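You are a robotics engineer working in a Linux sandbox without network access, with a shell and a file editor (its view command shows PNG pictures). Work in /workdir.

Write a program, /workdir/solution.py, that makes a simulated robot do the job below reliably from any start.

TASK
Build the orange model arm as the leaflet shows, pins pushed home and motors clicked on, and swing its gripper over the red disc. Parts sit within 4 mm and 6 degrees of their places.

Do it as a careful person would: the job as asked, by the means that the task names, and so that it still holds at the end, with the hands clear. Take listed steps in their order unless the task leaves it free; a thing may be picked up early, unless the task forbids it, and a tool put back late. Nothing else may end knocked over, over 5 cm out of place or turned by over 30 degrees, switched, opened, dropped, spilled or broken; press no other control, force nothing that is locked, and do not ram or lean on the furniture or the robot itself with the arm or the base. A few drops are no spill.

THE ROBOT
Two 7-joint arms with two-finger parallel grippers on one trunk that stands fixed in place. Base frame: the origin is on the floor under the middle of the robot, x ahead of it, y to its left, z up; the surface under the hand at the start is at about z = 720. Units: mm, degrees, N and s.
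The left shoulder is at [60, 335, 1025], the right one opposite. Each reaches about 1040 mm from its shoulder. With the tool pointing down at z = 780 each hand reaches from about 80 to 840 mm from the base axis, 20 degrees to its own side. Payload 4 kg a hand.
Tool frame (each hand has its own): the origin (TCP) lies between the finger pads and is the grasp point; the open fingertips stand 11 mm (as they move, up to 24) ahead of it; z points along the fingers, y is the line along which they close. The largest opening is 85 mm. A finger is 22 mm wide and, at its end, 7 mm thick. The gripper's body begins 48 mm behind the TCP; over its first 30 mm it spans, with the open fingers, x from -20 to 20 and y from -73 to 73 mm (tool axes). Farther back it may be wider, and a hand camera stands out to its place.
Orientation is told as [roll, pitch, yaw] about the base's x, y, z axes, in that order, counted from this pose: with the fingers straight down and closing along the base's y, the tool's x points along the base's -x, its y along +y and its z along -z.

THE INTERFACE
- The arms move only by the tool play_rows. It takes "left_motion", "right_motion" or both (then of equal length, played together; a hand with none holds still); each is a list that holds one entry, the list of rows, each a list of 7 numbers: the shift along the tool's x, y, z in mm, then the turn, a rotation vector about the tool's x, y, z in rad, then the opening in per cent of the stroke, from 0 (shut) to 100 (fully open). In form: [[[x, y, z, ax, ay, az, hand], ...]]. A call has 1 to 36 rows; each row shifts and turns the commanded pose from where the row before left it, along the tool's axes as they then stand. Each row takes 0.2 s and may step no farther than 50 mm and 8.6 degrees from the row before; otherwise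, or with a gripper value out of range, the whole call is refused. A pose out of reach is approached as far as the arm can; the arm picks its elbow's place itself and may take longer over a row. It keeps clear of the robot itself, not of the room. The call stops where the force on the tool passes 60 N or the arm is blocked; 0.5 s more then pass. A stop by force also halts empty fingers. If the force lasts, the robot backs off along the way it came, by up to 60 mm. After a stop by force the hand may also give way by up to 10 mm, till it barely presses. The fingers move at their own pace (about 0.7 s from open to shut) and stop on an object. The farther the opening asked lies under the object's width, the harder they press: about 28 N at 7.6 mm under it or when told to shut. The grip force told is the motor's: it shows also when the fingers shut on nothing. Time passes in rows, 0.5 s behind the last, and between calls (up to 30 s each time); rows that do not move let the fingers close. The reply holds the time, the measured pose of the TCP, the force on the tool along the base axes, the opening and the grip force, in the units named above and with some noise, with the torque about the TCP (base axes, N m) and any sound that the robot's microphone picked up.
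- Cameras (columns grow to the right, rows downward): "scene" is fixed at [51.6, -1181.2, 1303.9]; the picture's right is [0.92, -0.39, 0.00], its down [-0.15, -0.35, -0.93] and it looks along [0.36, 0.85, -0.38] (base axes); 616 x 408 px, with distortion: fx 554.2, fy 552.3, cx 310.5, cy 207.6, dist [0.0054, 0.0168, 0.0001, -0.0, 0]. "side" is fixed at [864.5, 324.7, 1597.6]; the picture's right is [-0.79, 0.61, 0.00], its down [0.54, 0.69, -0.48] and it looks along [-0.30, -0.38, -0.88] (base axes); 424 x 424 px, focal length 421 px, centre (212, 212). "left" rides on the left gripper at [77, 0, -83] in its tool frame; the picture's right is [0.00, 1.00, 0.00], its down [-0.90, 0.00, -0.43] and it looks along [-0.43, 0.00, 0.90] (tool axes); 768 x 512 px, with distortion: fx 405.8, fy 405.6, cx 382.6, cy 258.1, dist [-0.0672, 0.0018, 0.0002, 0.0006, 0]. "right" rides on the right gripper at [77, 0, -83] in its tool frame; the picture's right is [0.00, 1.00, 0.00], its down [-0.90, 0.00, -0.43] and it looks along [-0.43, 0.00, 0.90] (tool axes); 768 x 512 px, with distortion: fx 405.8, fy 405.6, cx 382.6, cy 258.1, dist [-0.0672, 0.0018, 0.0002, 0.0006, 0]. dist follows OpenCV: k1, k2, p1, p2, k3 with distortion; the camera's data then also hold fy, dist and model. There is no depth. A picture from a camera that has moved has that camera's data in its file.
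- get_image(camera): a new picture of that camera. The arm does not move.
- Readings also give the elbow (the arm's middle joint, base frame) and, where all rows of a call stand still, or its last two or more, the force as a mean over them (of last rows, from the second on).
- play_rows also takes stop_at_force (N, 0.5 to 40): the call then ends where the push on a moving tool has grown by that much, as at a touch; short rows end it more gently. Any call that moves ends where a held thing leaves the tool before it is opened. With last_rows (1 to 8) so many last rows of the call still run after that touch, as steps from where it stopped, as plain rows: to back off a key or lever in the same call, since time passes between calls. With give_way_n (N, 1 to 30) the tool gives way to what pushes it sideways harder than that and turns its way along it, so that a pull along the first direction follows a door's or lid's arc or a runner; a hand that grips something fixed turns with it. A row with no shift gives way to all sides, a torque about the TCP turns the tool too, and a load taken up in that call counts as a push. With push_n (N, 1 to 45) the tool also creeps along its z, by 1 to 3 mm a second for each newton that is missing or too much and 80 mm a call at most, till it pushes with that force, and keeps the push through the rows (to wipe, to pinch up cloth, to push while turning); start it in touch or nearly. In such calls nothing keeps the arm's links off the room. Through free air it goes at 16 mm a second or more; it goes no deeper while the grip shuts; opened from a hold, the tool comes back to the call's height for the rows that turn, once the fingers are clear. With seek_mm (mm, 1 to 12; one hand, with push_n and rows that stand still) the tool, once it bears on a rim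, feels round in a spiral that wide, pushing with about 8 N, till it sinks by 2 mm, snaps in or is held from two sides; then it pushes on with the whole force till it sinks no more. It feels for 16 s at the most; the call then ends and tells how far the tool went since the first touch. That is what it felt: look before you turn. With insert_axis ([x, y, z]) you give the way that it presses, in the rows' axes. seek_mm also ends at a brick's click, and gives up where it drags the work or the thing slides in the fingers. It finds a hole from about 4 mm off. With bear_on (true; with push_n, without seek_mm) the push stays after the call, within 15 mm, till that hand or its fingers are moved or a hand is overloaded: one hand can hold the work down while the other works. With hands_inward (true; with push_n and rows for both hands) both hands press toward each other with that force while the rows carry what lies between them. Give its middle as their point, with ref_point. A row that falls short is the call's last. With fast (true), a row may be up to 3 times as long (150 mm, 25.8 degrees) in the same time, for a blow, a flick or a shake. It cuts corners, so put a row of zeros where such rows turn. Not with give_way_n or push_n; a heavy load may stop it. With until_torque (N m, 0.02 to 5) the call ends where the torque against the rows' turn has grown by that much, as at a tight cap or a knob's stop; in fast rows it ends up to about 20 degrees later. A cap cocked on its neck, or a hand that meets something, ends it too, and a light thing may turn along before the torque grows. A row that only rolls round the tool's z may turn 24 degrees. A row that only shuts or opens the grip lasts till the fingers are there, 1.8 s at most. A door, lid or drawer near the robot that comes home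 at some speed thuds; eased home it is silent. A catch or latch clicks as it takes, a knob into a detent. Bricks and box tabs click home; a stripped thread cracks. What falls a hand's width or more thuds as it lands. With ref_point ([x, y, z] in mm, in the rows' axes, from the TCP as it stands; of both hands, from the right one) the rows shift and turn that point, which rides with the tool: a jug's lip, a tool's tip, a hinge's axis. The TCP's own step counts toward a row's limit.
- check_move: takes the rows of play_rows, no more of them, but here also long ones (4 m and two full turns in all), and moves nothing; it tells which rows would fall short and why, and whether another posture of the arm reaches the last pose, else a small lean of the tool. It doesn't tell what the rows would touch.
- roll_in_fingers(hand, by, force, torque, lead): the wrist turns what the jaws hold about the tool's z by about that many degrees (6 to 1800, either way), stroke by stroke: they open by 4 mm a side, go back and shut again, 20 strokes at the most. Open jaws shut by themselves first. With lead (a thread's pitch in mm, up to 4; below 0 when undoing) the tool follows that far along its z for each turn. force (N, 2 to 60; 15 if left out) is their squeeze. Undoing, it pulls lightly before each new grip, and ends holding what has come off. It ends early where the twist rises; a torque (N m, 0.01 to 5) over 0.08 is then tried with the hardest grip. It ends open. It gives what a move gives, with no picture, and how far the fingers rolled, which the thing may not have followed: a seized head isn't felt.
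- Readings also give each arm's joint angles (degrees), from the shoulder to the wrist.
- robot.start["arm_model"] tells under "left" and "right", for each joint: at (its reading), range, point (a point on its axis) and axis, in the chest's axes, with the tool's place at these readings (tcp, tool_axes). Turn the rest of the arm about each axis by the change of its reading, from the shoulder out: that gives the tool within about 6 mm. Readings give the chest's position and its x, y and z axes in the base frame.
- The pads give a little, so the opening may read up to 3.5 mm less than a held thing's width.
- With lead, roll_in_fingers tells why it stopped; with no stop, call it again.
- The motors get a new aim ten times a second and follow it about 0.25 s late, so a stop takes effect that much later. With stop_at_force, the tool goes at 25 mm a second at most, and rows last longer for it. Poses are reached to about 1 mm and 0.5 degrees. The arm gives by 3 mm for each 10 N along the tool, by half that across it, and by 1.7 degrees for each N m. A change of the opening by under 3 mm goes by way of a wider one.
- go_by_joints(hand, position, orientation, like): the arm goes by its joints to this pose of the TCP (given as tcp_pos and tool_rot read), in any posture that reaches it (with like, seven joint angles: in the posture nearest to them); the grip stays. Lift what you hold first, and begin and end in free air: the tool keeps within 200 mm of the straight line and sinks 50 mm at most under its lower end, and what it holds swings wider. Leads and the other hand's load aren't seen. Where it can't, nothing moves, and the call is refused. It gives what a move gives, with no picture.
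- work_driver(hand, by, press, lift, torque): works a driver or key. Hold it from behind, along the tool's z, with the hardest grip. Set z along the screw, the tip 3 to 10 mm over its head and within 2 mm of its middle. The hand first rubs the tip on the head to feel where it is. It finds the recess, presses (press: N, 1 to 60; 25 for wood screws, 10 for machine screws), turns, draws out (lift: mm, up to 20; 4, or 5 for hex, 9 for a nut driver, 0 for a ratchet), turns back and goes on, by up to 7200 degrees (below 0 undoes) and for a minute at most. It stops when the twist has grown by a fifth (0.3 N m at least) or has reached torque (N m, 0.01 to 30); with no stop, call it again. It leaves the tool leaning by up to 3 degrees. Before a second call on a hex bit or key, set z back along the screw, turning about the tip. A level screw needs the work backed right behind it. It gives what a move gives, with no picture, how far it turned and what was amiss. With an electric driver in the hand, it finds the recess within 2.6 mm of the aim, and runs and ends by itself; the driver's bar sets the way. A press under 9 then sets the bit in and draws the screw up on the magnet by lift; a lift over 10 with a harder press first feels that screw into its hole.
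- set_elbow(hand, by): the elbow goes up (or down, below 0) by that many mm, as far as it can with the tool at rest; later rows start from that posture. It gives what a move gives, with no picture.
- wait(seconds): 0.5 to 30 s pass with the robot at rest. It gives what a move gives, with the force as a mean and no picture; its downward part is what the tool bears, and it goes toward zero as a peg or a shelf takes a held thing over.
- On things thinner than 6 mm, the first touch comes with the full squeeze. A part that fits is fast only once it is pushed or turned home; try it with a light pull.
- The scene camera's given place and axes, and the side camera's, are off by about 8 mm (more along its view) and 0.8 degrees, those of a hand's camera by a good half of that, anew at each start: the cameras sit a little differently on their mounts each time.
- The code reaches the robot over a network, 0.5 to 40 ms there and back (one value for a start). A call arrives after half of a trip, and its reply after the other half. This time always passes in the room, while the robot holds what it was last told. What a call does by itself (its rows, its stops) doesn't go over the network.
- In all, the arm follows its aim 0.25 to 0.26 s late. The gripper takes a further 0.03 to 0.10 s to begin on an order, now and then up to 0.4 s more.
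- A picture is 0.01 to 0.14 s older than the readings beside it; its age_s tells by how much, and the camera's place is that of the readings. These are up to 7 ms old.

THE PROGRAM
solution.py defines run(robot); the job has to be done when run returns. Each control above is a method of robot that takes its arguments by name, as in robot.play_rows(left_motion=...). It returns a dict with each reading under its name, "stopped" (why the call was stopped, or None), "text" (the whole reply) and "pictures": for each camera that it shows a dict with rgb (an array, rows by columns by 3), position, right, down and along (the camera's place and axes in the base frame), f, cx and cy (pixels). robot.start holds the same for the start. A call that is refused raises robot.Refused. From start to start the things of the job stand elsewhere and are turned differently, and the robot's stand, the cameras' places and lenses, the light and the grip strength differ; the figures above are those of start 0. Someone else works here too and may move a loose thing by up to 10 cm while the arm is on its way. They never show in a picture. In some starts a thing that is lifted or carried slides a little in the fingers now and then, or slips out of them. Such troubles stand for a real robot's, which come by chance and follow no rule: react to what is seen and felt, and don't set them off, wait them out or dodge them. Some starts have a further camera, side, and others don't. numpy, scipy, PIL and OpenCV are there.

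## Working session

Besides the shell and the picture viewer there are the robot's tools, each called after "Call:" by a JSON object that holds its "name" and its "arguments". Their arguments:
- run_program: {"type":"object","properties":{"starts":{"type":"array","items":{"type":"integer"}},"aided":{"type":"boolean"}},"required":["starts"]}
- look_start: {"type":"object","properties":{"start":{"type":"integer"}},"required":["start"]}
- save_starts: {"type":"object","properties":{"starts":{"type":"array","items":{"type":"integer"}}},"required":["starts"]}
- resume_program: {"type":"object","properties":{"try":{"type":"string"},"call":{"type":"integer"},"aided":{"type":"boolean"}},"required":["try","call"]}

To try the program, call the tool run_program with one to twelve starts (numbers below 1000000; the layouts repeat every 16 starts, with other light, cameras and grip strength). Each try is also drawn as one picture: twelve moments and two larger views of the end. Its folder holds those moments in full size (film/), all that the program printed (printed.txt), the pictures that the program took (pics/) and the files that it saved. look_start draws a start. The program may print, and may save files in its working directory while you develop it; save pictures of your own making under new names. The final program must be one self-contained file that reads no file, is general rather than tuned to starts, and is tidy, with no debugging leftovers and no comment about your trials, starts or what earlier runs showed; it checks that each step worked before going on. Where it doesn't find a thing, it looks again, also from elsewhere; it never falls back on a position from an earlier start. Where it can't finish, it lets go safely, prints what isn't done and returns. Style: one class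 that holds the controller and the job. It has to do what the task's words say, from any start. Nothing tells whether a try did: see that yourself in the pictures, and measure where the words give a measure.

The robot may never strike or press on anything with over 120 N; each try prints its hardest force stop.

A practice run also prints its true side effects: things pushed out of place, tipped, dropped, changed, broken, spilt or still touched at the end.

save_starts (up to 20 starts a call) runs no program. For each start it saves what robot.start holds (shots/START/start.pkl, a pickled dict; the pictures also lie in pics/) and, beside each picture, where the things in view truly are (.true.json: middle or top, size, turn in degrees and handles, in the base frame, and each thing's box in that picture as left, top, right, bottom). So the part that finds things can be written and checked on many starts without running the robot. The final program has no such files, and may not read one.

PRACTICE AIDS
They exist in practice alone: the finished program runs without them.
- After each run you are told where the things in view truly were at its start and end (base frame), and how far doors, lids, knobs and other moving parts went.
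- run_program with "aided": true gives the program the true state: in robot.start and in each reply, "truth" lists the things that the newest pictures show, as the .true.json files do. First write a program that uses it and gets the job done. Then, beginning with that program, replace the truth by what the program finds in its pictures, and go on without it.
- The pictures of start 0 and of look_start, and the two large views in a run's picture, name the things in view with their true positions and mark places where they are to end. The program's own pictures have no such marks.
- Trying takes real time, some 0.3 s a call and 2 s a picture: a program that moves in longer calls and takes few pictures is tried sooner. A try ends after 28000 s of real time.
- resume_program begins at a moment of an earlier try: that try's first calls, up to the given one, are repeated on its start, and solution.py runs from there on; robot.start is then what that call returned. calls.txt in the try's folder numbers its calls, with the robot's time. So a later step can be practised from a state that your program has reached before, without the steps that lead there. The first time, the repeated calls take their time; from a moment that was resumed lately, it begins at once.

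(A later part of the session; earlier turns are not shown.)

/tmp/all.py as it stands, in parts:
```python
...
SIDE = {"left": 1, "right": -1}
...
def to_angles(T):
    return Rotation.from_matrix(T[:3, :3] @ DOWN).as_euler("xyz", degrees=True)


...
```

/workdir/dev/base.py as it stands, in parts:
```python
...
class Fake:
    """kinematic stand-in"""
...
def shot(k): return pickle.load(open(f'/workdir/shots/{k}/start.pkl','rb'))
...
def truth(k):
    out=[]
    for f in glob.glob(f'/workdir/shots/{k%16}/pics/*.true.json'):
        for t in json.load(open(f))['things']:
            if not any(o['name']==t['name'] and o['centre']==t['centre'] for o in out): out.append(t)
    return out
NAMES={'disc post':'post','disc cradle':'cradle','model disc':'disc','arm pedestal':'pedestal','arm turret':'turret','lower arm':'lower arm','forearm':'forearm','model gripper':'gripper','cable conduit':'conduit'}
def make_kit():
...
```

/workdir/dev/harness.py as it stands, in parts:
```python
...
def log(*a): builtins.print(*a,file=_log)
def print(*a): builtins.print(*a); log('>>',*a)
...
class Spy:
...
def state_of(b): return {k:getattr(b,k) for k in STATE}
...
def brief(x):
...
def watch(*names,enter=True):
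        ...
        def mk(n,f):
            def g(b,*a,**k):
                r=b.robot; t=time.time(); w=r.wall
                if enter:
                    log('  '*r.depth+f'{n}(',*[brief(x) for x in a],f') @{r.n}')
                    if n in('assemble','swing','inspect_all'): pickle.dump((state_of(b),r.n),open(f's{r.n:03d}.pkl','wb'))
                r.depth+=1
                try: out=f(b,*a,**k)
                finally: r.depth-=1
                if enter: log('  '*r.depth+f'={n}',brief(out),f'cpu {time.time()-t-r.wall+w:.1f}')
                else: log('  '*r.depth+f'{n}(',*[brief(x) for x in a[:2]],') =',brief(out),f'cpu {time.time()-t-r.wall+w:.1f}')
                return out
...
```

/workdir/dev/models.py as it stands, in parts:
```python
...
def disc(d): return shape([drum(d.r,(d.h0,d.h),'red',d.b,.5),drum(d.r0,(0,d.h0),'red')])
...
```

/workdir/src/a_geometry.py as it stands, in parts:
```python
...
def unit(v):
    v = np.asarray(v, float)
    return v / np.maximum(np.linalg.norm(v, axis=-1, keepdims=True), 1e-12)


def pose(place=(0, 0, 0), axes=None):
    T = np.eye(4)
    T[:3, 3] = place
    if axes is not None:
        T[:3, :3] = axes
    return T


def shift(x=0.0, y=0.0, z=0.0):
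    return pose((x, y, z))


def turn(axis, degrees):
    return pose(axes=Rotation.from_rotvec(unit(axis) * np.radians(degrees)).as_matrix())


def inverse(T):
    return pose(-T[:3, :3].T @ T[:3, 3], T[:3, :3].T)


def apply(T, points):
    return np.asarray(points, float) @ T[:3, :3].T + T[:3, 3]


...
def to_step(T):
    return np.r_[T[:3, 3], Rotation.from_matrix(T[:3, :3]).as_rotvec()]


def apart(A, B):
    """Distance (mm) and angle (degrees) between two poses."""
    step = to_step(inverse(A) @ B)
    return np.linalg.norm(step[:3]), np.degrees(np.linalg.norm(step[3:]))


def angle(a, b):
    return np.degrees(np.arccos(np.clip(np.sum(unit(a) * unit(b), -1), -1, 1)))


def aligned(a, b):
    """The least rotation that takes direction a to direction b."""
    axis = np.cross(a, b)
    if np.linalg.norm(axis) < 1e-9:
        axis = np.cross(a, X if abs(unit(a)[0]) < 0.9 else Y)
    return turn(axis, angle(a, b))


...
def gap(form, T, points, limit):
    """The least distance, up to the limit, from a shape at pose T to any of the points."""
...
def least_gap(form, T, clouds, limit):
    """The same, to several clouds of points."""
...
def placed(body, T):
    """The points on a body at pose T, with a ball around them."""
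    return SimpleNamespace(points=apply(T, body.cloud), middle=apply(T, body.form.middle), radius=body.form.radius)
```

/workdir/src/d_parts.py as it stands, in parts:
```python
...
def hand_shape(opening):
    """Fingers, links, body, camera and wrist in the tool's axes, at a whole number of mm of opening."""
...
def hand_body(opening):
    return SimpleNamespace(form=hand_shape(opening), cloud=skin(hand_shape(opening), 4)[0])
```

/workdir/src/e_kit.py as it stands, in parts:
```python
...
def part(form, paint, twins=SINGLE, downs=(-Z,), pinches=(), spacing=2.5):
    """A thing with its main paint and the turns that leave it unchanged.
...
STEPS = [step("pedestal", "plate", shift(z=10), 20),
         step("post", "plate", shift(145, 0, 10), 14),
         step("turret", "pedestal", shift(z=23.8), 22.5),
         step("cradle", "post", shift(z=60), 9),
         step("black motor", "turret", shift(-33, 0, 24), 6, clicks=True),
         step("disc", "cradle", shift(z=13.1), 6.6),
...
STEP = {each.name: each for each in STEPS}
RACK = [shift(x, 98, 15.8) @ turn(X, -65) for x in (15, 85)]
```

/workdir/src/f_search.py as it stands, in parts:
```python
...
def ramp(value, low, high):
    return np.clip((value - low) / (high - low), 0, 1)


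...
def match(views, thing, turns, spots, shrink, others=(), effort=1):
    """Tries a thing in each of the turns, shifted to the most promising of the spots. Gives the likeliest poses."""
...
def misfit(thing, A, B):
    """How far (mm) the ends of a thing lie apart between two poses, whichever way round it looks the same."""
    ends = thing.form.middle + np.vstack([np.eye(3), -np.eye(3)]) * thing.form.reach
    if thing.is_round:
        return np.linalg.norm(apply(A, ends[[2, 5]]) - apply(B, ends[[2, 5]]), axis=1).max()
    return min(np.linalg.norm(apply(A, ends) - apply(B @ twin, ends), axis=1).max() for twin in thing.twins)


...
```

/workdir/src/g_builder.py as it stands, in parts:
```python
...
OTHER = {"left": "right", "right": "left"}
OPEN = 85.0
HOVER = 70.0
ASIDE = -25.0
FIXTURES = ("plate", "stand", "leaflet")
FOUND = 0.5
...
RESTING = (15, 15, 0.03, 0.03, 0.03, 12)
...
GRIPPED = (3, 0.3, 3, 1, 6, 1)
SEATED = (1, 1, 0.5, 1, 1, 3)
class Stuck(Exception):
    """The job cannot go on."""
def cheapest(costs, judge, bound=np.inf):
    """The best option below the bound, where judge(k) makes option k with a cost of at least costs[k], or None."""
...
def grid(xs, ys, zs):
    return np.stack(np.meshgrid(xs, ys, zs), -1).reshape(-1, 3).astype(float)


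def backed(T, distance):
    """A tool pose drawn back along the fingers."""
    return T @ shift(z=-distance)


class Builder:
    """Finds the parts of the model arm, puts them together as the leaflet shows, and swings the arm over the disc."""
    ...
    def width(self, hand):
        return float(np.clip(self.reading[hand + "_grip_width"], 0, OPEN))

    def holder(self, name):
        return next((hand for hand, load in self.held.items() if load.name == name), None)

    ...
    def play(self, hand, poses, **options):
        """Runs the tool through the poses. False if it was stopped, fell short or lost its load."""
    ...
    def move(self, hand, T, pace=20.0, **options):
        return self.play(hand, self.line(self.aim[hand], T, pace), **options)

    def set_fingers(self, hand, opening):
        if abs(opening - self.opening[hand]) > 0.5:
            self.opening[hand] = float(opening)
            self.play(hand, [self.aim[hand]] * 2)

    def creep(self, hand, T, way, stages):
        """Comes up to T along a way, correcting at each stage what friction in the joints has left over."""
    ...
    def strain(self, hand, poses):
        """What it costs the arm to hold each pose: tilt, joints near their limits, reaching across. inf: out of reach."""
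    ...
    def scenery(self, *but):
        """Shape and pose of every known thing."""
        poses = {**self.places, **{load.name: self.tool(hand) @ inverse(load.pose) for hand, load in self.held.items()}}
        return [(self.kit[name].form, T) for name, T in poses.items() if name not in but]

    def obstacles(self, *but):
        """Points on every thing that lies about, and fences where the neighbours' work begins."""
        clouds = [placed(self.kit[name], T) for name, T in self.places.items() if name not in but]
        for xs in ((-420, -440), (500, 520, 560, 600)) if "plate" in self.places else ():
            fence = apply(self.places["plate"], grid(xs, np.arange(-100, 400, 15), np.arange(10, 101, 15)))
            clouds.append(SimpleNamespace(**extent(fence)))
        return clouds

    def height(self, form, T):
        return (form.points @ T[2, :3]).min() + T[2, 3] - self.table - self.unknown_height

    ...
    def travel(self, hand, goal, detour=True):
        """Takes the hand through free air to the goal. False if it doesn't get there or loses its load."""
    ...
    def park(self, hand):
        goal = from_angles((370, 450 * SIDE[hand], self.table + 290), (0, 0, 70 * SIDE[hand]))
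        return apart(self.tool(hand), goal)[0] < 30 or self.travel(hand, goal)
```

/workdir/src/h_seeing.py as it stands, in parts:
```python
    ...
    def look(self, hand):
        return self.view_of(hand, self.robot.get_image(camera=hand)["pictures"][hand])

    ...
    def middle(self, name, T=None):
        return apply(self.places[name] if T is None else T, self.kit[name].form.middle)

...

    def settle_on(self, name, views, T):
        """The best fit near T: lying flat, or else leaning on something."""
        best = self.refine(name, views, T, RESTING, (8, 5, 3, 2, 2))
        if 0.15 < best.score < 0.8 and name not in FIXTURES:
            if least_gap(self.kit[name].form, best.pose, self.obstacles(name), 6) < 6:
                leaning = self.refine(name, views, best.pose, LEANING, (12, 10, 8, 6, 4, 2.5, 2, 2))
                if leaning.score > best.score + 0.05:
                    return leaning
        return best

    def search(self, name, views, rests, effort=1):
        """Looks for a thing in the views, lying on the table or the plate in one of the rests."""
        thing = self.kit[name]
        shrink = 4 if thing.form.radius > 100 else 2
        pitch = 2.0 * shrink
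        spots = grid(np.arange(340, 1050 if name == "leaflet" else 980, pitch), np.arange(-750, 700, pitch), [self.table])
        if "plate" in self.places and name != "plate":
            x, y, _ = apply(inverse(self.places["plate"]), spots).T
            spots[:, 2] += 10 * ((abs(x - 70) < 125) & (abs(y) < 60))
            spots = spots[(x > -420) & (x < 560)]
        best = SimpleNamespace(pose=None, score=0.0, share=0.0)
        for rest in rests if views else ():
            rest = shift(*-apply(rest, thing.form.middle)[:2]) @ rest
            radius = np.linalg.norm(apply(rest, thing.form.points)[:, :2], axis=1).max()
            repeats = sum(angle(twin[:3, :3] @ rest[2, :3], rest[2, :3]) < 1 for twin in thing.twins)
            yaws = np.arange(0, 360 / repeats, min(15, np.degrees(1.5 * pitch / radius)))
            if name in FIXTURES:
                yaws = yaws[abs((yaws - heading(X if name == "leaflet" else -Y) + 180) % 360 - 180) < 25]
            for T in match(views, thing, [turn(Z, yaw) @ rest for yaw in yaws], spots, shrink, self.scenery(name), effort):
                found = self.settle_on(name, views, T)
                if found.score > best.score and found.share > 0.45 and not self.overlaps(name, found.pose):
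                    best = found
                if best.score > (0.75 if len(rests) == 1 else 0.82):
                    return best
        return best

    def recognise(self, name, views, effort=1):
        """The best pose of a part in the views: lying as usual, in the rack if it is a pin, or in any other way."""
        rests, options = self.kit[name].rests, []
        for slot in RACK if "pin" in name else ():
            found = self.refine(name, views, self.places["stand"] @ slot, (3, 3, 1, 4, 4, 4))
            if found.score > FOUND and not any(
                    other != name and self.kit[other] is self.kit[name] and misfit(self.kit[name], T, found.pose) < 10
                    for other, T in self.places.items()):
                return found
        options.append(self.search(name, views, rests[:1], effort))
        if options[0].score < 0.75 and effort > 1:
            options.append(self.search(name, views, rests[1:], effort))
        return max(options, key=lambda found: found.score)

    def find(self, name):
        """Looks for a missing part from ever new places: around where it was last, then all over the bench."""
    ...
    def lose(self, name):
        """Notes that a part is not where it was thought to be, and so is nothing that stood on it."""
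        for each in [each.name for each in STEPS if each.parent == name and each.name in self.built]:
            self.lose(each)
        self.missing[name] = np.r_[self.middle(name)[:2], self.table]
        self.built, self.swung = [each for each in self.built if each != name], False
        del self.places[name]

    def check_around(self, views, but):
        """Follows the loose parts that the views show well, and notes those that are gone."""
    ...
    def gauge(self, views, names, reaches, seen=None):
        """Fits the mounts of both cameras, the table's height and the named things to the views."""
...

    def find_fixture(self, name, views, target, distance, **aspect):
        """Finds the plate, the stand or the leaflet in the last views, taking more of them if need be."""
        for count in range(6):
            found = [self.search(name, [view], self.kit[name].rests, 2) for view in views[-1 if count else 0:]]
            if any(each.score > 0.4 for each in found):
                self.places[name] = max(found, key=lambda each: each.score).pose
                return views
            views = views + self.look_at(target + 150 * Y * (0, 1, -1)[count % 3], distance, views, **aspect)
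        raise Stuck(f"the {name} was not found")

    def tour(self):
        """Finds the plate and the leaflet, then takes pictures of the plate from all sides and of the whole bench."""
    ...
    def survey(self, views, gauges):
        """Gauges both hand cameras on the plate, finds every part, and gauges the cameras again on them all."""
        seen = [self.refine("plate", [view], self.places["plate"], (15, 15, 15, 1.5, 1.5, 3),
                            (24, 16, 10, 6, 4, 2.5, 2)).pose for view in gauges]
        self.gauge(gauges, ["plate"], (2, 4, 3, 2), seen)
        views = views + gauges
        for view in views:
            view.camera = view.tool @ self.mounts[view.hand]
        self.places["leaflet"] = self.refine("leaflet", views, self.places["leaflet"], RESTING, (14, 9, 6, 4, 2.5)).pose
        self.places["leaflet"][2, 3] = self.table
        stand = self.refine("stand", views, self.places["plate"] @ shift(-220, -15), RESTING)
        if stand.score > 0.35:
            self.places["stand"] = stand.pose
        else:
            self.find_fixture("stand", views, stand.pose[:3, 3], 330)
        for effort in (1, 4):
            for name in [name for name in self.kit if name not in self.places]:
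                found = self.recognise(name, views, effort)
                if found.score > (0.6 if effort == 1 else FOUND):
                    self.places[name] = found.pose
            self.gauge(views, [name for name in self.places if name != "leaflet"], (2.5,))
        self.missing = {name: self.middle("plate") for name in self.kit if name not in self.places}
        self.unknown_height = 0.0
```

```bash
cd /workdir; python3 - <<'E'
s=open('src/h_seeing.py').read()
s=s.replace('''                if best.score > (0.75 if len(rests) == 1 else 0.82):
                    return best
        return best
''','''                if best.score > (0.75 if len(rests) == 1 else 0.82):
                    return best
        return self.polish(name, views, best) if best.score > 0.3 else best

    def polish(self, name, views, found):
        """Starts a fit anew from a little to each side, in case it has caught on a neighbouring edge."""
        along = unit(found.pose[:3, np.argmax(self.kit[name].form.reach * (abs(found.pose[2, :3]) < 0.7))] * (1, 1, 0))
        nudged = [self.refine(name, views, shift(*(5 * sign * way)) @ found.pose, RESTING, (4, 3, 2, 2))
                  for way in (along, np.cross(Z, along)) for sign in (1, -1)]
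        return max([found] + nudged, key=lambda each: each.score)
''')
s=s.replace('''        for effort in (1, 4):
            for name in [name for name in self.kit if name not in self.places]:
                found = self.recognise(name, views, effort)
                if found.score > (0.6 if effort == 1 else FOUND):
                    self.places[name] = found.pose
            self.gauge(views, [name for name in self.places if name != "leaflet"], (2.5,))
''','''        self.gauge(views, ["plate", "stand"], (4, 2.5))
        for effort, least in ((1, 0.62), (3, FOUND)):
            for name in [name for name in self.kit if name not in self.places]:
                found = self.recognise(name, views, effort)
                if found.score > least:
                    self.places[name] = found.pose
            self.gauge(views, [name for name in self.places if name != "leaflet"], (2.5, 2))
''')
s=s.replace("if options[0].score < 0.75 and effort > 1:","if options[0].score < 0.68 and effort > 1:")
open('src/h_seeing.py','w').write(s)
E
cat > src/i_planning.py <<'E'

    # ------------------------------------------------------------ planning

    def seat(self, step):
        """Where a part belongs. The arm is built swung aside, so that it stands clear of the disc."""
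        if step.name == "turret" and step.name not in self.built:
            return pose(self.places[step.parent][:3, 3], self.places["plate"][:3, :3]) @ step.seat @ turn(Z, ASIDE)
        return self.places[step.parent] @ step.seat

    def stance(self, grip, T, cost, clouds, own, path):
        """Checks a tool pose at a part: room for the shut hand along the path, and for the open one to come or go."""
        shut, room = hand_shape(round(grip.width)), 8.0
        if self.height(shut, T) < 2.5:
            return None
        for offset in path:
            room = least_gap(shut, shift(*offset) @ T, clouds, room)
            if room < 1.5:
                return None
        best = None
        for spare, extra in ((20, 0), (13, 0.2), (7, 0.5)):
            opening, free = min(OPEN, grip.width + spare), room
            for back in (0, 10, 22, 45, HOVER):
                if free >= 1.5:
                    free = least_gap(hand_shape(round(opening)), backed(T, back), clouds + [own], free)
            total = cost + extra + 3 * ramp(free, 8, 1.5)
            if free >= 1.5 and (best is None or total < best.cost):
                best = SimpleNamespace(grip=grip, pose=T, opening=opening, cost=total)
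            if free == room:
                break
        return best

    def stances(self, hand, name, P, grips, path=(np.zeros(3),), clouds=None):
        """For a part at pose P: a floor for the cost of each grip, and a function that gives a grip's best stance."""
        thing = self.kit[name]
        clouds, own = self.obstacles(name) if clouds is None else clouds, placed(thing, P)
        poses = P @ thing.twins @ np.array([grip.pose for grip in grips])[:, None]
        costs = self.strain(hand, poses)

        def judge(g, k):
            T = poses[g, k]
            stance = self.stance(grips[g], T, costs[g, k], clouds, own, path)
            if stance and self.strain(hand, [backed(T, HOVER), shift(*path[-1]) @ T]).max() < np.inf:
                return stance

        return costs.min(1), functools.lru_cache(None)(lambda g: cheapest(costs[g], functools.partial(judge, g)))

    def way_in(self, step, P):
        """The shifts by which a part stands off its seat on its way in."""
        return [-back * (P[:3, :3] @ step.way) for back in (0, 8, 18, step.depth + 5, step.depth + 30)]

    @staticmethod
    def shortlist(grips, stances, count):
        """The best few stances, each costed with its grip."""
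        floors, best = stances
        floors, found = floors + [grip.cost for grip in grips], []
        for g in np.argsort(floors):
            if np.isinf(floors[g]) or len(found) == count:
                break
            found += [SimpleNamespace(**{**vars(stance), "cost": stance.cost + grips[g].cost})
                      for stance in [best(g)] if stance]
        return found

    def meeting(self, name, giver, given, taken):
        """Where in the air two hands can both hold a part by these tool poses in its axes."""
        apart_axis = aligned(unit(given[:3, 2] - taken[:3, 2]), -SIDE[giver] * Y)
        centred = shift(*-(given[:3, 3] + taken[:3, 3]) / 2)
        poses = np.array([pose(spot) @ turn(Z, yaw) @ turn(Y, pitch) @ apart_axis @ centred
                          for spot in grid((480, 600), (-80, 80), self.table + np.array((150, 300)))
                          for yaw in (-25, 0, 25) for pitch in range(0, 360, 15)])
        costs = (self.strain(giver, poses @ given) + self.strain(OTHER[giver], poses @ taken)
                 + (poses[:, 2, 3] - self.table) / 300)
        clouds, form = self.obstacles(name), hand_shape(50)

        def judge(k):
            P = poses[k]
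            ends = {giver: P @ given, OTHER[giver]: P @ taken}
            bodies = [(self.kit[name].form, P)] + [(form, backed(T, back)) for T in ends.values() for back in (0, HOVER)]
            if (all(min(self.height(body, T), least_gap(body, T, clouds, 31)) > 30 for body, T in bodies)
                    and all(self.strain(hand, backed(T, HOVER)) < np.inf for hand, T in ends.items())):
                return SimpleNamespace(pose=P, cost=costs[k])

        return cheapest(costs, judge)

    def plan_passing(self, name, giver, picks, puts, bound):
        """The best hand-over that leads from one of the picks to one of the other hand's puts."""
        thing = self.kit[name]
        triples = [(pick, put, twin @ put.grip.pose) for pick in picks for put in puts
                   for twin in thing.twins[::2 if thing.is_round else 1]]
        spreads = np.array([angle(pick.grip.pose[:3, 2], taken[:3, 2]) for pick, _, taken in triples])
        costs = np.array([pick.cost + put.cost for pick, put, _ in triples]) + np.where(
            spreads > 55, 3 + (spreads / 90) ** 2, np.inf)

        def judge(k):
            pick, put, taken = triples[k]
            given, opening, room = pick.grip.pose, min(OPEN, put.grip.width + 16), 8.0
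            for giving, taking, backs in ((pick.grip.width, opening, ((0, 0), (0, 15), (0, 40))),
                                          (min(OPEN, pick.grip.width + 12), put.grip.width, ((0, 0), (15, 0), (40, 0)))):
                for giver_back, taker_back in backs:
                    room = gap(hand_shape(round(taking)), inverse(backed(given, giver_back)) @ backed(taken, taker_back),
                               hand_body(2 * round(giving / 2)).cloud, room)
                    if room < 3:
                        return None
            meeting = self.meeting(name, giver, given, taken)
            return meeting and SimpleNamespace(
                hand=giver, pick=pick, taken=SimpleNamespace(pose=taken, width=put.grip.width), opening=opening,
                meeting=meeting.pose, cost=costs[k] + 2 * ramp(room, 8, 3) + max(meeting.cost - 6, 0) / 4)

        return cheapest(costs, judge, bound)

    def plan(self, name, P, path):
        """How to take a lying part so that it can be brought to pose P: by one hand, or by way of the other."""
        grips, best = self.kit[name].grips, None
        picks = {hand: self.stances(hand, name, self.places[name], grips) for hand in SIDE}
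        puts = {hand: self.stances(hand, name, P, grips, path) for hand in SIDE}
        for hand in SIDE:
            def judge(g):
                pick = picks[hand][1](g)
                put = pick and puts[hand][1](g)
                return put and SimpleNamespace(hand=hand, pick=pick, cost=grips[g].cost + pick.cost + put.cost)

            floors = picks[hand][0] + puts[hand][0] + [grip.cost for grip in grips]
            best = cheapest(floors, judge, best.cost if best else np.inf) or best
        for hand in SIDE if best is None or best.cost > 8 else ():
            best = self.plan_passing(name, hand, self.shortlist(grips, picks[hand], 25),
                                     self.shortlist(grips, puts[OTHER[hand]], 25), best.cost - 2 if best else np.inf) or best
        return best

    def free_spots(self, name, rests):
        """Poses on the table, the best first, where a part would lie well clear of the plate and of everything else."""
        thing, clouds = self.kit[name], self.obstacles(name)
        spots = apply(self.places["plate"], grid(np.arange(-280, 421, 35), np.arange(-210, 141, 35), [0]))
        spots = spots[(spots[:, 0] > 420) & (spots[:, 0] < 740)]
        points = np.vstack([cloud.points[::6, :2] for cloud in clouds])
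        room = np.array([np.linalg.norm(points - spot[:2], axis=1).min() for spot in spots]) - thing.form.radius
        reach = np.linalg.norm(spots - self.middle("plate"), axis=1)
        return [pose(spots[k]) @ turn(Z, yaw) @ shift(*-apply(rest, thing.form.middle)[:2]) @ rest
                for k in np.argsort(reach / 12 - np.minimum(room, 60))[:6] if room[k] > -30
                for rest in rests for yaw in ((0,) if thing.is_round and rest[2, 2] > 0.99 else (0, 90, 180, 270))]

    def in_the_way(self, step):
        """The loose parts that lie where this part has to go."""
        P = self.seat(step)
        return [name for name, T in self.places.items() if name not in (*FIXTURES, *self.built)
                and any(gap(self.kit[step.name].form, shift(*offset) @ P, placed(self.kit[name], T).points, 4) < 4
                        for offset in self.way_in(step, P)) and name != step.name]
E
cat > src/j_handling.py <<'E'

    # ------------------------------------------------------------ handling

    def let_go(self, hand, opening):
        """Opens the fingers, leaves the load where it is, and draws back."""
        load = self.held.pop(hand, None)
        if load:
            self.places[load.name] = self.tool(hand) @ inverse(load.pose)
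        self.set_fingers(hand, opening)
        self.move(hand, backed(self.aim[hand], 25), 9)
        self.move(hand, backed(self.aim[hand], HOVER - 25))

    def clasp(self, hand, name, T, grip):
        """Goes from hovering to tool pose T and shuts the fingers. False if they don't close on the part."""
        if self.creep(hand, T, T[:3, 2], (22, 6)):
            opening = self.opening[hand]
            self.set_fingers(hand, 0)
            if grip.width - 5 < self.width(hand) < grip.width + 3:
                self.held[hand] = SimpleNamespace(name=name, pose=grip.pose, width=grip.width)
                return True
            self.set_fingers(hand, opening)
        self.let_go(hand, self.opening[hand])
        return False

    def take(self, hand, name, pick):
        """Picks up a lying part, after a last look at it."""
        self.park(OTHER[hand])
        self.set_fingers(hand, pick.opening)
        if not self.travel(hand, backed(pick.pose, HOVER)):
            return False
        view, before = self.look(hand), self.places[name]
        found = self.refine(name, [view], before, RESTING, (8, 5, 3, 2, 2))
        if found.score < FOUND:
            self.lose(name)
            return False
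        self.places[name] = found.pose
        self.check_around([view], name)
        if self.missing or misfit(self.kit[name], before, found.pose) > 4:
            return False
        if not self.clasp(hand, name, found.pose @ inverse(before) @ pick.pose, pick.grip):
            self.lose(name)
            return False
        del self.places[name]
        return self.move(hand, shift(z=25) @ self.aim[hand], 9)

    def follow_load(self, hand, view):
        """Measures how a part sits in the fingers, also after it has slid. False if the view doesn't show it."""
        load = self.held[hand]
        thing, tool = self.kit[load.name], self.tool(hand)
        T = tool @ inverse(load.pose)
        found = self.refine(load.name, [view], T, GRIPPED, (8, 5, 3, 2, 2), tool)
        if found.score < 0.7:
            turns = [tool @ turn(Y, degrees) @ inverse(load.pose) for degrees in (0, *range(-72, 73, 6))]
            spots = grid(np.arange(-24, 25, 2), [0], np.arange(-10, 31, 2)) @ tool[:3, :3].T
            for P in match([view], thing, turns, spots, 4, self.scenery(load.name)):
                found = max(found, self.refine(load.name, [view], P, GRIPPED, (5, 3, 2, 2), tool),
                            key=lambda each: each.score - misfit(thing, T, each.pose) / 400)
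        if found.score > 0.4:
            load.pose = inverse(found.pose) @ tool
        return found.score > 0.4

    def pass_over(self, giver, passing):
        """Hands the load to the other hand."""
        taker, load = OTHER[giver], self.held[giver]
        self.set_fingers(taker, passing.opening)
        if not (self.park(taker) and self.travel(giver, passing.meeting @ load.pose)):
            return False
        planned = load.pose
        self.follow_load(giver, self.look(giver))
        if misfit(self.kit[load.name], inverse(planned), inverse(load.pose)) > 3:
            return False
        if not self.travel(taker, backed(self.tool(giver) @ inverse(load.pose) @ passing.taken.pose, HOVER)):
            return False
        found = self.refine(load.name, [self.look(taker)], self.tool(giver) @ inverse(load.pose), (2, 2, 2, 1, 1, 1))
        if giver not in self.held or not self.clasp(taker, load.name, found.pose @ passing.taken.pose, passing.taken):
            return False
        self.held.pop(giver, None)
        self.let_go(giver, min(OPEN, load.width + 12))
        return self.park(giver)

    def bring(self, name, P, path):
        """One move toward holding a part so that it can be put at pose P. Gives hand and stance once it can."""
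        hand = self.holder(name)
        if hand is None:
            plan = self.plan(name, P, path)
            if plan is None:
                raise Stuck(f"there is no room to handle the {name}")
            if not self.take(plan.hand, name, plan.pick):
                return None
            hand = plan.hand
        load, grips = self.held[hand], self.kit[name].grips
        put = self.stances(hand, name, P, [load], path)[1](0)
        if put is None or put.cost > 7:
            puts = self.shortlist(grips, self.stances(OTHER[hand], name, P, grips, path), 25)
            passing = self.plan_passing(name, hand, [SimpleNamespace(grip=load, cost=0)], puts,
                                        put.cost - 2 if put else np.inf)
            if passing:
                self.pass_over(hand, passing)
                return None
        if put is None:
            self.lay_down(hand)
        return put and (hand, put)

    def lay_down(self, hand):
        """Lays the load on a free patch of the table, in whichever way this grip allows."""
        load = self.held[hand]
        thing, path = self.kit[load.name], [back * Z for back in (0, 10, 30)]
        for P in self.free_spots(load.name, thing.rests):
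            put = self.stances(hand, load.name, P, [load], path)[1](0)
            if (put and put.cost < 7 and least_gap(thing.form, P, self.obstacles(), 12) >= 12
                    and self.park(OTHER[hand]) and self.travel(hand, shift(z=30) @ put.pose)):
                self.follow_load(hand, self.look(hand))
                drop = self.height(thing.form, self.tool(hand) @ inverse(load.pose))
                self.move(hand, shift(z=-drop - 1) @ self.tool(hand), 5, stop_at_force=4)
                self.let_go(hand, put.opening)
                if load.name in self.places:
                    found = self.settle_on(load.name, [self.look(hand)], P @ put.twin)
                    self.places[load.name] = found.pose
                    if found.score < FOUND:
                        self.lose(load.name)
            if hand not in self.held:
                return
        raise Stuck(f"there is no room to lay down the {load.name}")

    def move_aside(self, name):
        """Takes a loose part out of the way."""
        grips = self.kit[name].grips
        picks = [(pick, hand) for hand in SIDE
                 for pick in self.shortlist(grips, self.stances(hand, name, self.places[name], grips), 8)]
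        if not picks:
            raise Stuck(f"there is no room to take the {name}")
        pick, hand = min(picks, key=lambda entry: entry[0].cost)
        if self.take(hand, name, pick):
            self.lay_down(hand)

    def follow(self, name, views, spread=SEATED):
        """Measures a built part anew; whatever stands on it goes along. False if the views don't show it."""
        found = self.refine(name, views, self.places[name], spread, (8, 5, 3, 2, 2))
        if found.score > 0.4 and found.share > 0.3:
            self.shift_built(name, found.pose @ inverse(self.places[name]))
        return found.score > 0.4

    def shift_built(self, name, change):
        self.places[name] = change @ self.places[name]
        for each in STEPS:
            if each.parent == name and each.name in self.built:
                self.shift_built(each.name, change)

    def off_seat(self, step, T):
        """How far (mm) a part at T stands out of its seat, and how far its ends lie beside it."""
        P = self.seat(step)
        way = P[:3, :3] @ step.way
        out = (self.middle(step.name, P) - self.middle(step.name, T)) @ way
        return out, misfit(self.kit[step.name], P, shift(*(out * way)) @ T)

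    def insert(self, step, hand, put):
        """Brings the held part before its seat, lines it up by eye, and pushes it in by feel."""
        load, P = self.held[hand], self.seat(step)
        if not (self.park(OTHER[hand]) and self.travel(hand, shift(*self.way_in(step, P)[-1]) @ put.pose)):
            return False
        view, planned = self.look(hand), load.pose
        if not self.follow_load(hand, view):
            return self.lay_down(hand)
        if step.parent != "plate":
            self.follow(step.parent, [view])
        P = self.seat(step)
        T, way = P @ put.twin @ load.pose, P[:3, :3] @ step.way
        if np.dot(apart(T, put.pose), (1, 1)) > 10:
            return False

        def short():
            return (T[:3, 3] - self.tool(hand)[:3, 3]) @ way

        clicks = self.clicks
        self.creep(hand, shift(*(-way * (step.depth + 2))) @ T, way, (8, 3))
        if hand in self.held:
            self.move(hand, shift(*(way * 1.5)) @ T, 4, stop_at_force=6)
        if hand in self.held and (short() > 2.5 or step.clicks and self.clicks == clicks):
            self.play(hand, [self.aim[hand]] * 3, push_n=14 if step.clicks else 8, seek_mm=4,
                      insert_axis=[float(v) for v in way @ self.aim[hand][:3, :3]])
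        if hand not in self.held:
            return False
        if short() > max(2.5, step.depth - 12):
            self.move(hand, shift(*(-way * (step.depth + 20))) @ T, 6)
            return False
        self.let_go(hand, put.opening)
        found = self.refine(step.name, [self.look(hand)], P @ put.twin, (1.5, 1.5, 1.5, 2, 2, 3), (10, 6, 4, 2.5, 2))
        self.places[step.name] = found.pose
        if found.score < 0.4:
            self.lose(step.name)
            return False
        print(step.name, self.off_seat(step, found.pose), self.clicks - clicks)
        self.built.append(step.name)
        return True
E
cat > src/k_job.py <<'E'

    # ------------------------------------------------------------ the steps

    def assemble(self, step):
        """One move toward having this step of the leaflet done."""
        for hand in [hand for hand, load in self.held.items() if load.name != step.name]:
            return self.lay_down(hand)
        for name in self.missing if not self.held else ():
            return self.find(name)
        for name in self.in_the_way(step) if not self.held else ():
            return self.move_aside(name)
        P = self.seat(step)
        ready = self.bring(step.name, P, self.way_in(step, P))
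        if ready:
            self.insert(step, *ready)

    def build(self, last=None):
        tries = dict.fromkeys(STEP, 0)
        while len(self.built) < len(STEPS) and last not in self.built:
            step = next(each for each in STEPS if each.name not in self.built)
            tries[step.name] += 1
            if tries[step.name] > 6:
                raise Stuck(f"the {step.name} would not go on")
            self.assemble(step)
E
python3 - <<'E'
s=open('src/i_planning.py').read()
s=s.replace('''shift(*path[-1]) @ T]).max() < np.inf:
                return stance''','''shift(*path[-1]) @ T]).max() < np.inf:
                stance.twin = thing.twins[k]
                return stance''')
open('src/i_planning.py','w').write(s)
E
cat > dev/x3.py <<'E'
watch('find_fixture','tour','survey','find','assemble','take','pass_over','lay_down','move_aside','insert','follow_load','follow','lose','look_at'); watch('recognise','plan','plan_passing',enter=False)
_refine=Builder.refine
def refine(b,name,views,T,*a,**k):
    r=_refine(b,name,views,T,*a,**k)
    import sys
    if sys._getframe(1).f_code.co_name not in('settle_on','polish','<listcomp>','recognise','survey'):
        d=to_step(inverse(T)@r.pose); log('  '*b.robot.depth,'refine',name,f'{r.score:.2f} {r.share:.2f}',brief(r.pose),'d',d[:3],d[3:]*57.3)
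    return r
Builder.refine=refine
def run(robot):
    r=Spy(robot); b=Builder(r)
    try:
        b.survey(*b.tour())
        b.build('lower arm')
    except Exception as e: log(traceback.format_exc()); print('EXC',repr(e))
    pickle.dump((state_of(b),r.n),open(f's{r.n:03d}.pkl','wb'))
    print('built',len(b.built),'real',round(time.time()-r.t0),'robot',round(r.wall))
E
cat > dev/t16.py <<'E'
# offline planner test from truth
exec(open('dev/base.py').read())
def from_truth(k):
    b=Builder(Fake(shot(k))); b.unknown_height=0; tr=truth(k)
    pins=[t['centre'] for t in tr if t['name']=='joint pin']
    sy=round((np.mean(pins,0)[1]-170)/10)*10; sx=round((np.mean(pins,0)[0]-90)/25)*25
    P=b.places['plate']=pose((sx,sy,720))@turn(Z,-90); b.places['stand']=P@shift(-220,-15)
    b.places['shoulder pin'],b.places['elbow pin']=[b.places['stand']@r for r in RACK]
    L=[t for t in tr if 'leaflet' in t['name']]
    b.places['leaflet']=pose((*L[0]['centre'][:2],720))@turn(Z,L[0]['yaw']+90)@shift(-96.5) if L else pose((840 if sx>600 else 800,sy-120,720))
    mot=iter(('black motor','blue motor'))
    for t in tr:
        n=NAMES.get(t['name']) or (t['name']=='model motor' and next(mot))
        if not n: continue
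        th=b.kit[n]
        if n=='lower arm': T=turn(Z,t['yaw'])@turn(X,90)
        else: T=turn(Z,t['yaw'])
        T=shift(*(np.array(t['centre'])-apply(T,th.form.middle)))@T
        if n!='lower arm' or t['centre'][2]<735: T[2,3]-=b.height(th.form,T)
        b.places[n]=T
    return b
def show(s): return f"tilt {angle(s.pose[:3,2],-Z):.0f} yaw {to_angles(s.pose)[2]:.0f} open {s.opening-s.grip.width:.0f} c {s.cost:.1f}"
if __name__=='__main__':
  for k in map(int,sys.argv[1:]):
    b=from_truth(k); print('layout',k,b.places['plate'][:2,3],flush=True)
    for st in STEPS:
        t=time.time(); P=b.seat(st); path=b.way_in(st,P); blk=b.in_the_way(st)
        for n in blk: b.places[n]=b.free_spots(n,b.kit[n].rests[:1])[0]
        p=b.plan(st.name,P,path)
        if p is None: print('   ',st.name,'NONE')
        elif hasattr(p,'meeting'):
            put=b.stances(OTHER[p.hand],st.name,P,[p.taken],path)[1](0)
            print('   ',st.name,'PASS',p.hand,f'{p.cost:.1f}',p.pick.grip.pose[:3,3].round(),show(p.pick),'|',p.taken.pose[:3,3].round(),show(put),'meet',p.meeting[:3,3].round(),[round(angle((p.meeting@g)[:3,2],-Z)) for g in(p.pick.grip.pose,p.taken.pose)],f'{time.time()-t:.1f}s',blk or '',flush=True)
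        elif p.cost>3 or blk or time.time()-t>3:
            put=b.stances(p.hand,st.name,P,[p.pick.grip],path)[1](0)
            print('   ',st.name,p.hand,f'{p.cost:.1f}',p.pick.grip.pose[:3,3].round(),show(p.pick),'|',show(put),f'{time.time()-t:.1f}s',blk or '',flush=True)
        b.places[st.name]=P; b.built.append(st.name)
E
(timeout 500 python3 -u dev/t16.py 0 1 2 > /tmp/a.txt 2>&1 & timeout 500 python3 -u dev/t16.py 13 15 5 > /tmp/b.txt 2>&1; wait; cat /tmp/a.txt /tmp/b.txt)
```

```text
layout 0 [575.  10.]
    lower arm PASS right 11.0 [ 1. 14. -3.] tilt 44 yaw 53 open 20 c 4.9 | [-6.  0. 36.] tilt 0 yaw -115 open 20 c 0.5 meet [474. -92. 858.] [66, 66] 4.0s 
    shoulder pin NONE
    elbow pin NONE
    gripper right 2.0 [-0.  0. 96.] tilt 0 yaw -69 open 20 c 0.8 | tilt 0 yaw -115 open 20 c 0.1 3.3s 
layout 1 [675. -40.]
    turret PASS left 13.6 [-10.   0.  24.] tilt 45 yaw -164 open 20 c 5.7 | [13.  0. 57.] tilt 30 yaw 65 open 20 c 1.4 meet [485. -74. 830.] [38, 38] 2.7s 
    black motor right 3.7 [ 4.  0. 33.] tilt 15 yaw -93 open 20 c 0.9 | tilt 15 yaw -115 open 20 c 2.2 2.1s 
    lower arm PASS left 13.5 [-7. 14. 66.] tilt 45 yaw 111 open 20 c 7.5 | [  3.   0. -36.] tilt 15 yaw 65 open 20 c 0.3 meet [590. -93. 868.] [67, 67] 2.7s 
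    shoulder pin NONE
    forearm NONE
    elbow pin NONE
    gripper right 8.3 [14.  0. 90.] tilt 45 yaw -154 open 20 c 2.6 | tilt 45 yaw -115 open 20 c 4.5 3.3s 
layout 2 [575. -90.]
    pedestal right 1.5 [-0.  0. 28.] tilt 0 yaw 124 open 20 c 0.7 | tilt 0 yaw 90 open 20 c 0.2 3.3s 
    lower arm PASS left 4.5 [-3. 15. 10.] tilt 1 yaw 144 open 20 c 0.3 | [  3.   0. -36.] tilt 15 yaw 65 open 20 c 0.2 meet [483. -77. 856.] [46, 46] 3.8s 
    shoulder pin NONE
    blue motor left 2.7 [ 5.  0. 36.] tilt 15 yaw 180 open 20 c 0.3 | tilt 15 yaw 95 open 20 c 1.1 5.1s 
    elbow pin NONE
layout 13 [625.  10.]
    turret left 4.8 [13.  0. 57.] tilt 30 yaw 139 open 20 c 1.4 | tilt 30 yaw -115 open 20 c 2.5 0.4s 
    black motor right 3.2 [ 4.  0. 33.] tilt 15 yaw -97 open 20 c 0.2 | tilt 15 yaw -115 open 20 c 2.3 2.3s 
    lower arm PASS left 7.6 [-7. 14. 52.] tilt 0 yaw 20 open 20 c 3.1 | [  3.   0. -36.] tilt 15 yaw 65 open 20 c 0.5 meet [481.  69. 870.] [45, 45] 3.2s 
    shoulder pin NONE
    elbow pin NONE
    conduit left 3.8 [ 4.  0. 57.] tilt 15 yaw 5 open 13 c 2.2 | tilt 15 yaw -115 open 20 c 0.6 1.7s 
    gripper right 1.6 [-0.  0. 96.] tilt 0 yaw 83 open 20 c 0.4 | tilt 0 yaw 65 open 20 c 0.1 4.0s 
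layout 15 [575. -40.]
    pedestal left 3.1 [ 4.  0. 27.] tilt 15 yaw -167 open 20 c 0.2 | tilt 15 yaw 105 open 20 c 2.2 3.0s 
    lower arm PASS left 9.2 [-7. 19. 57.] tilt 15 yaw -143 open 20 c 4.5 | [  3.   0. -36.] tilt 15 yaw -115 open 20 c 0.3 meet [596.  66. 868.] [52, 52] 2.9s 
    shoulder pin NONE
    elbow pin NONE
    gripper right 1.4 [-0.  0. 96.] tilt 0 yaw 91 open 20 c 0.3 | tilt 0 yaw -115 open 20 c 0.0 4.0s 
layout 5 [625.  10.]
    lower arm PASS left 6.7 [ 3. 18. -9.] tilt 29 yaw 112 open 20 c 1.6 | [-3.  0. 36.] tilt 15 yaw 65 open 20 c 0.5 meet [484. -71. 858.] [57, 57] 2.1s 
    shoulder pin NONE
    elbow pin NONE
```

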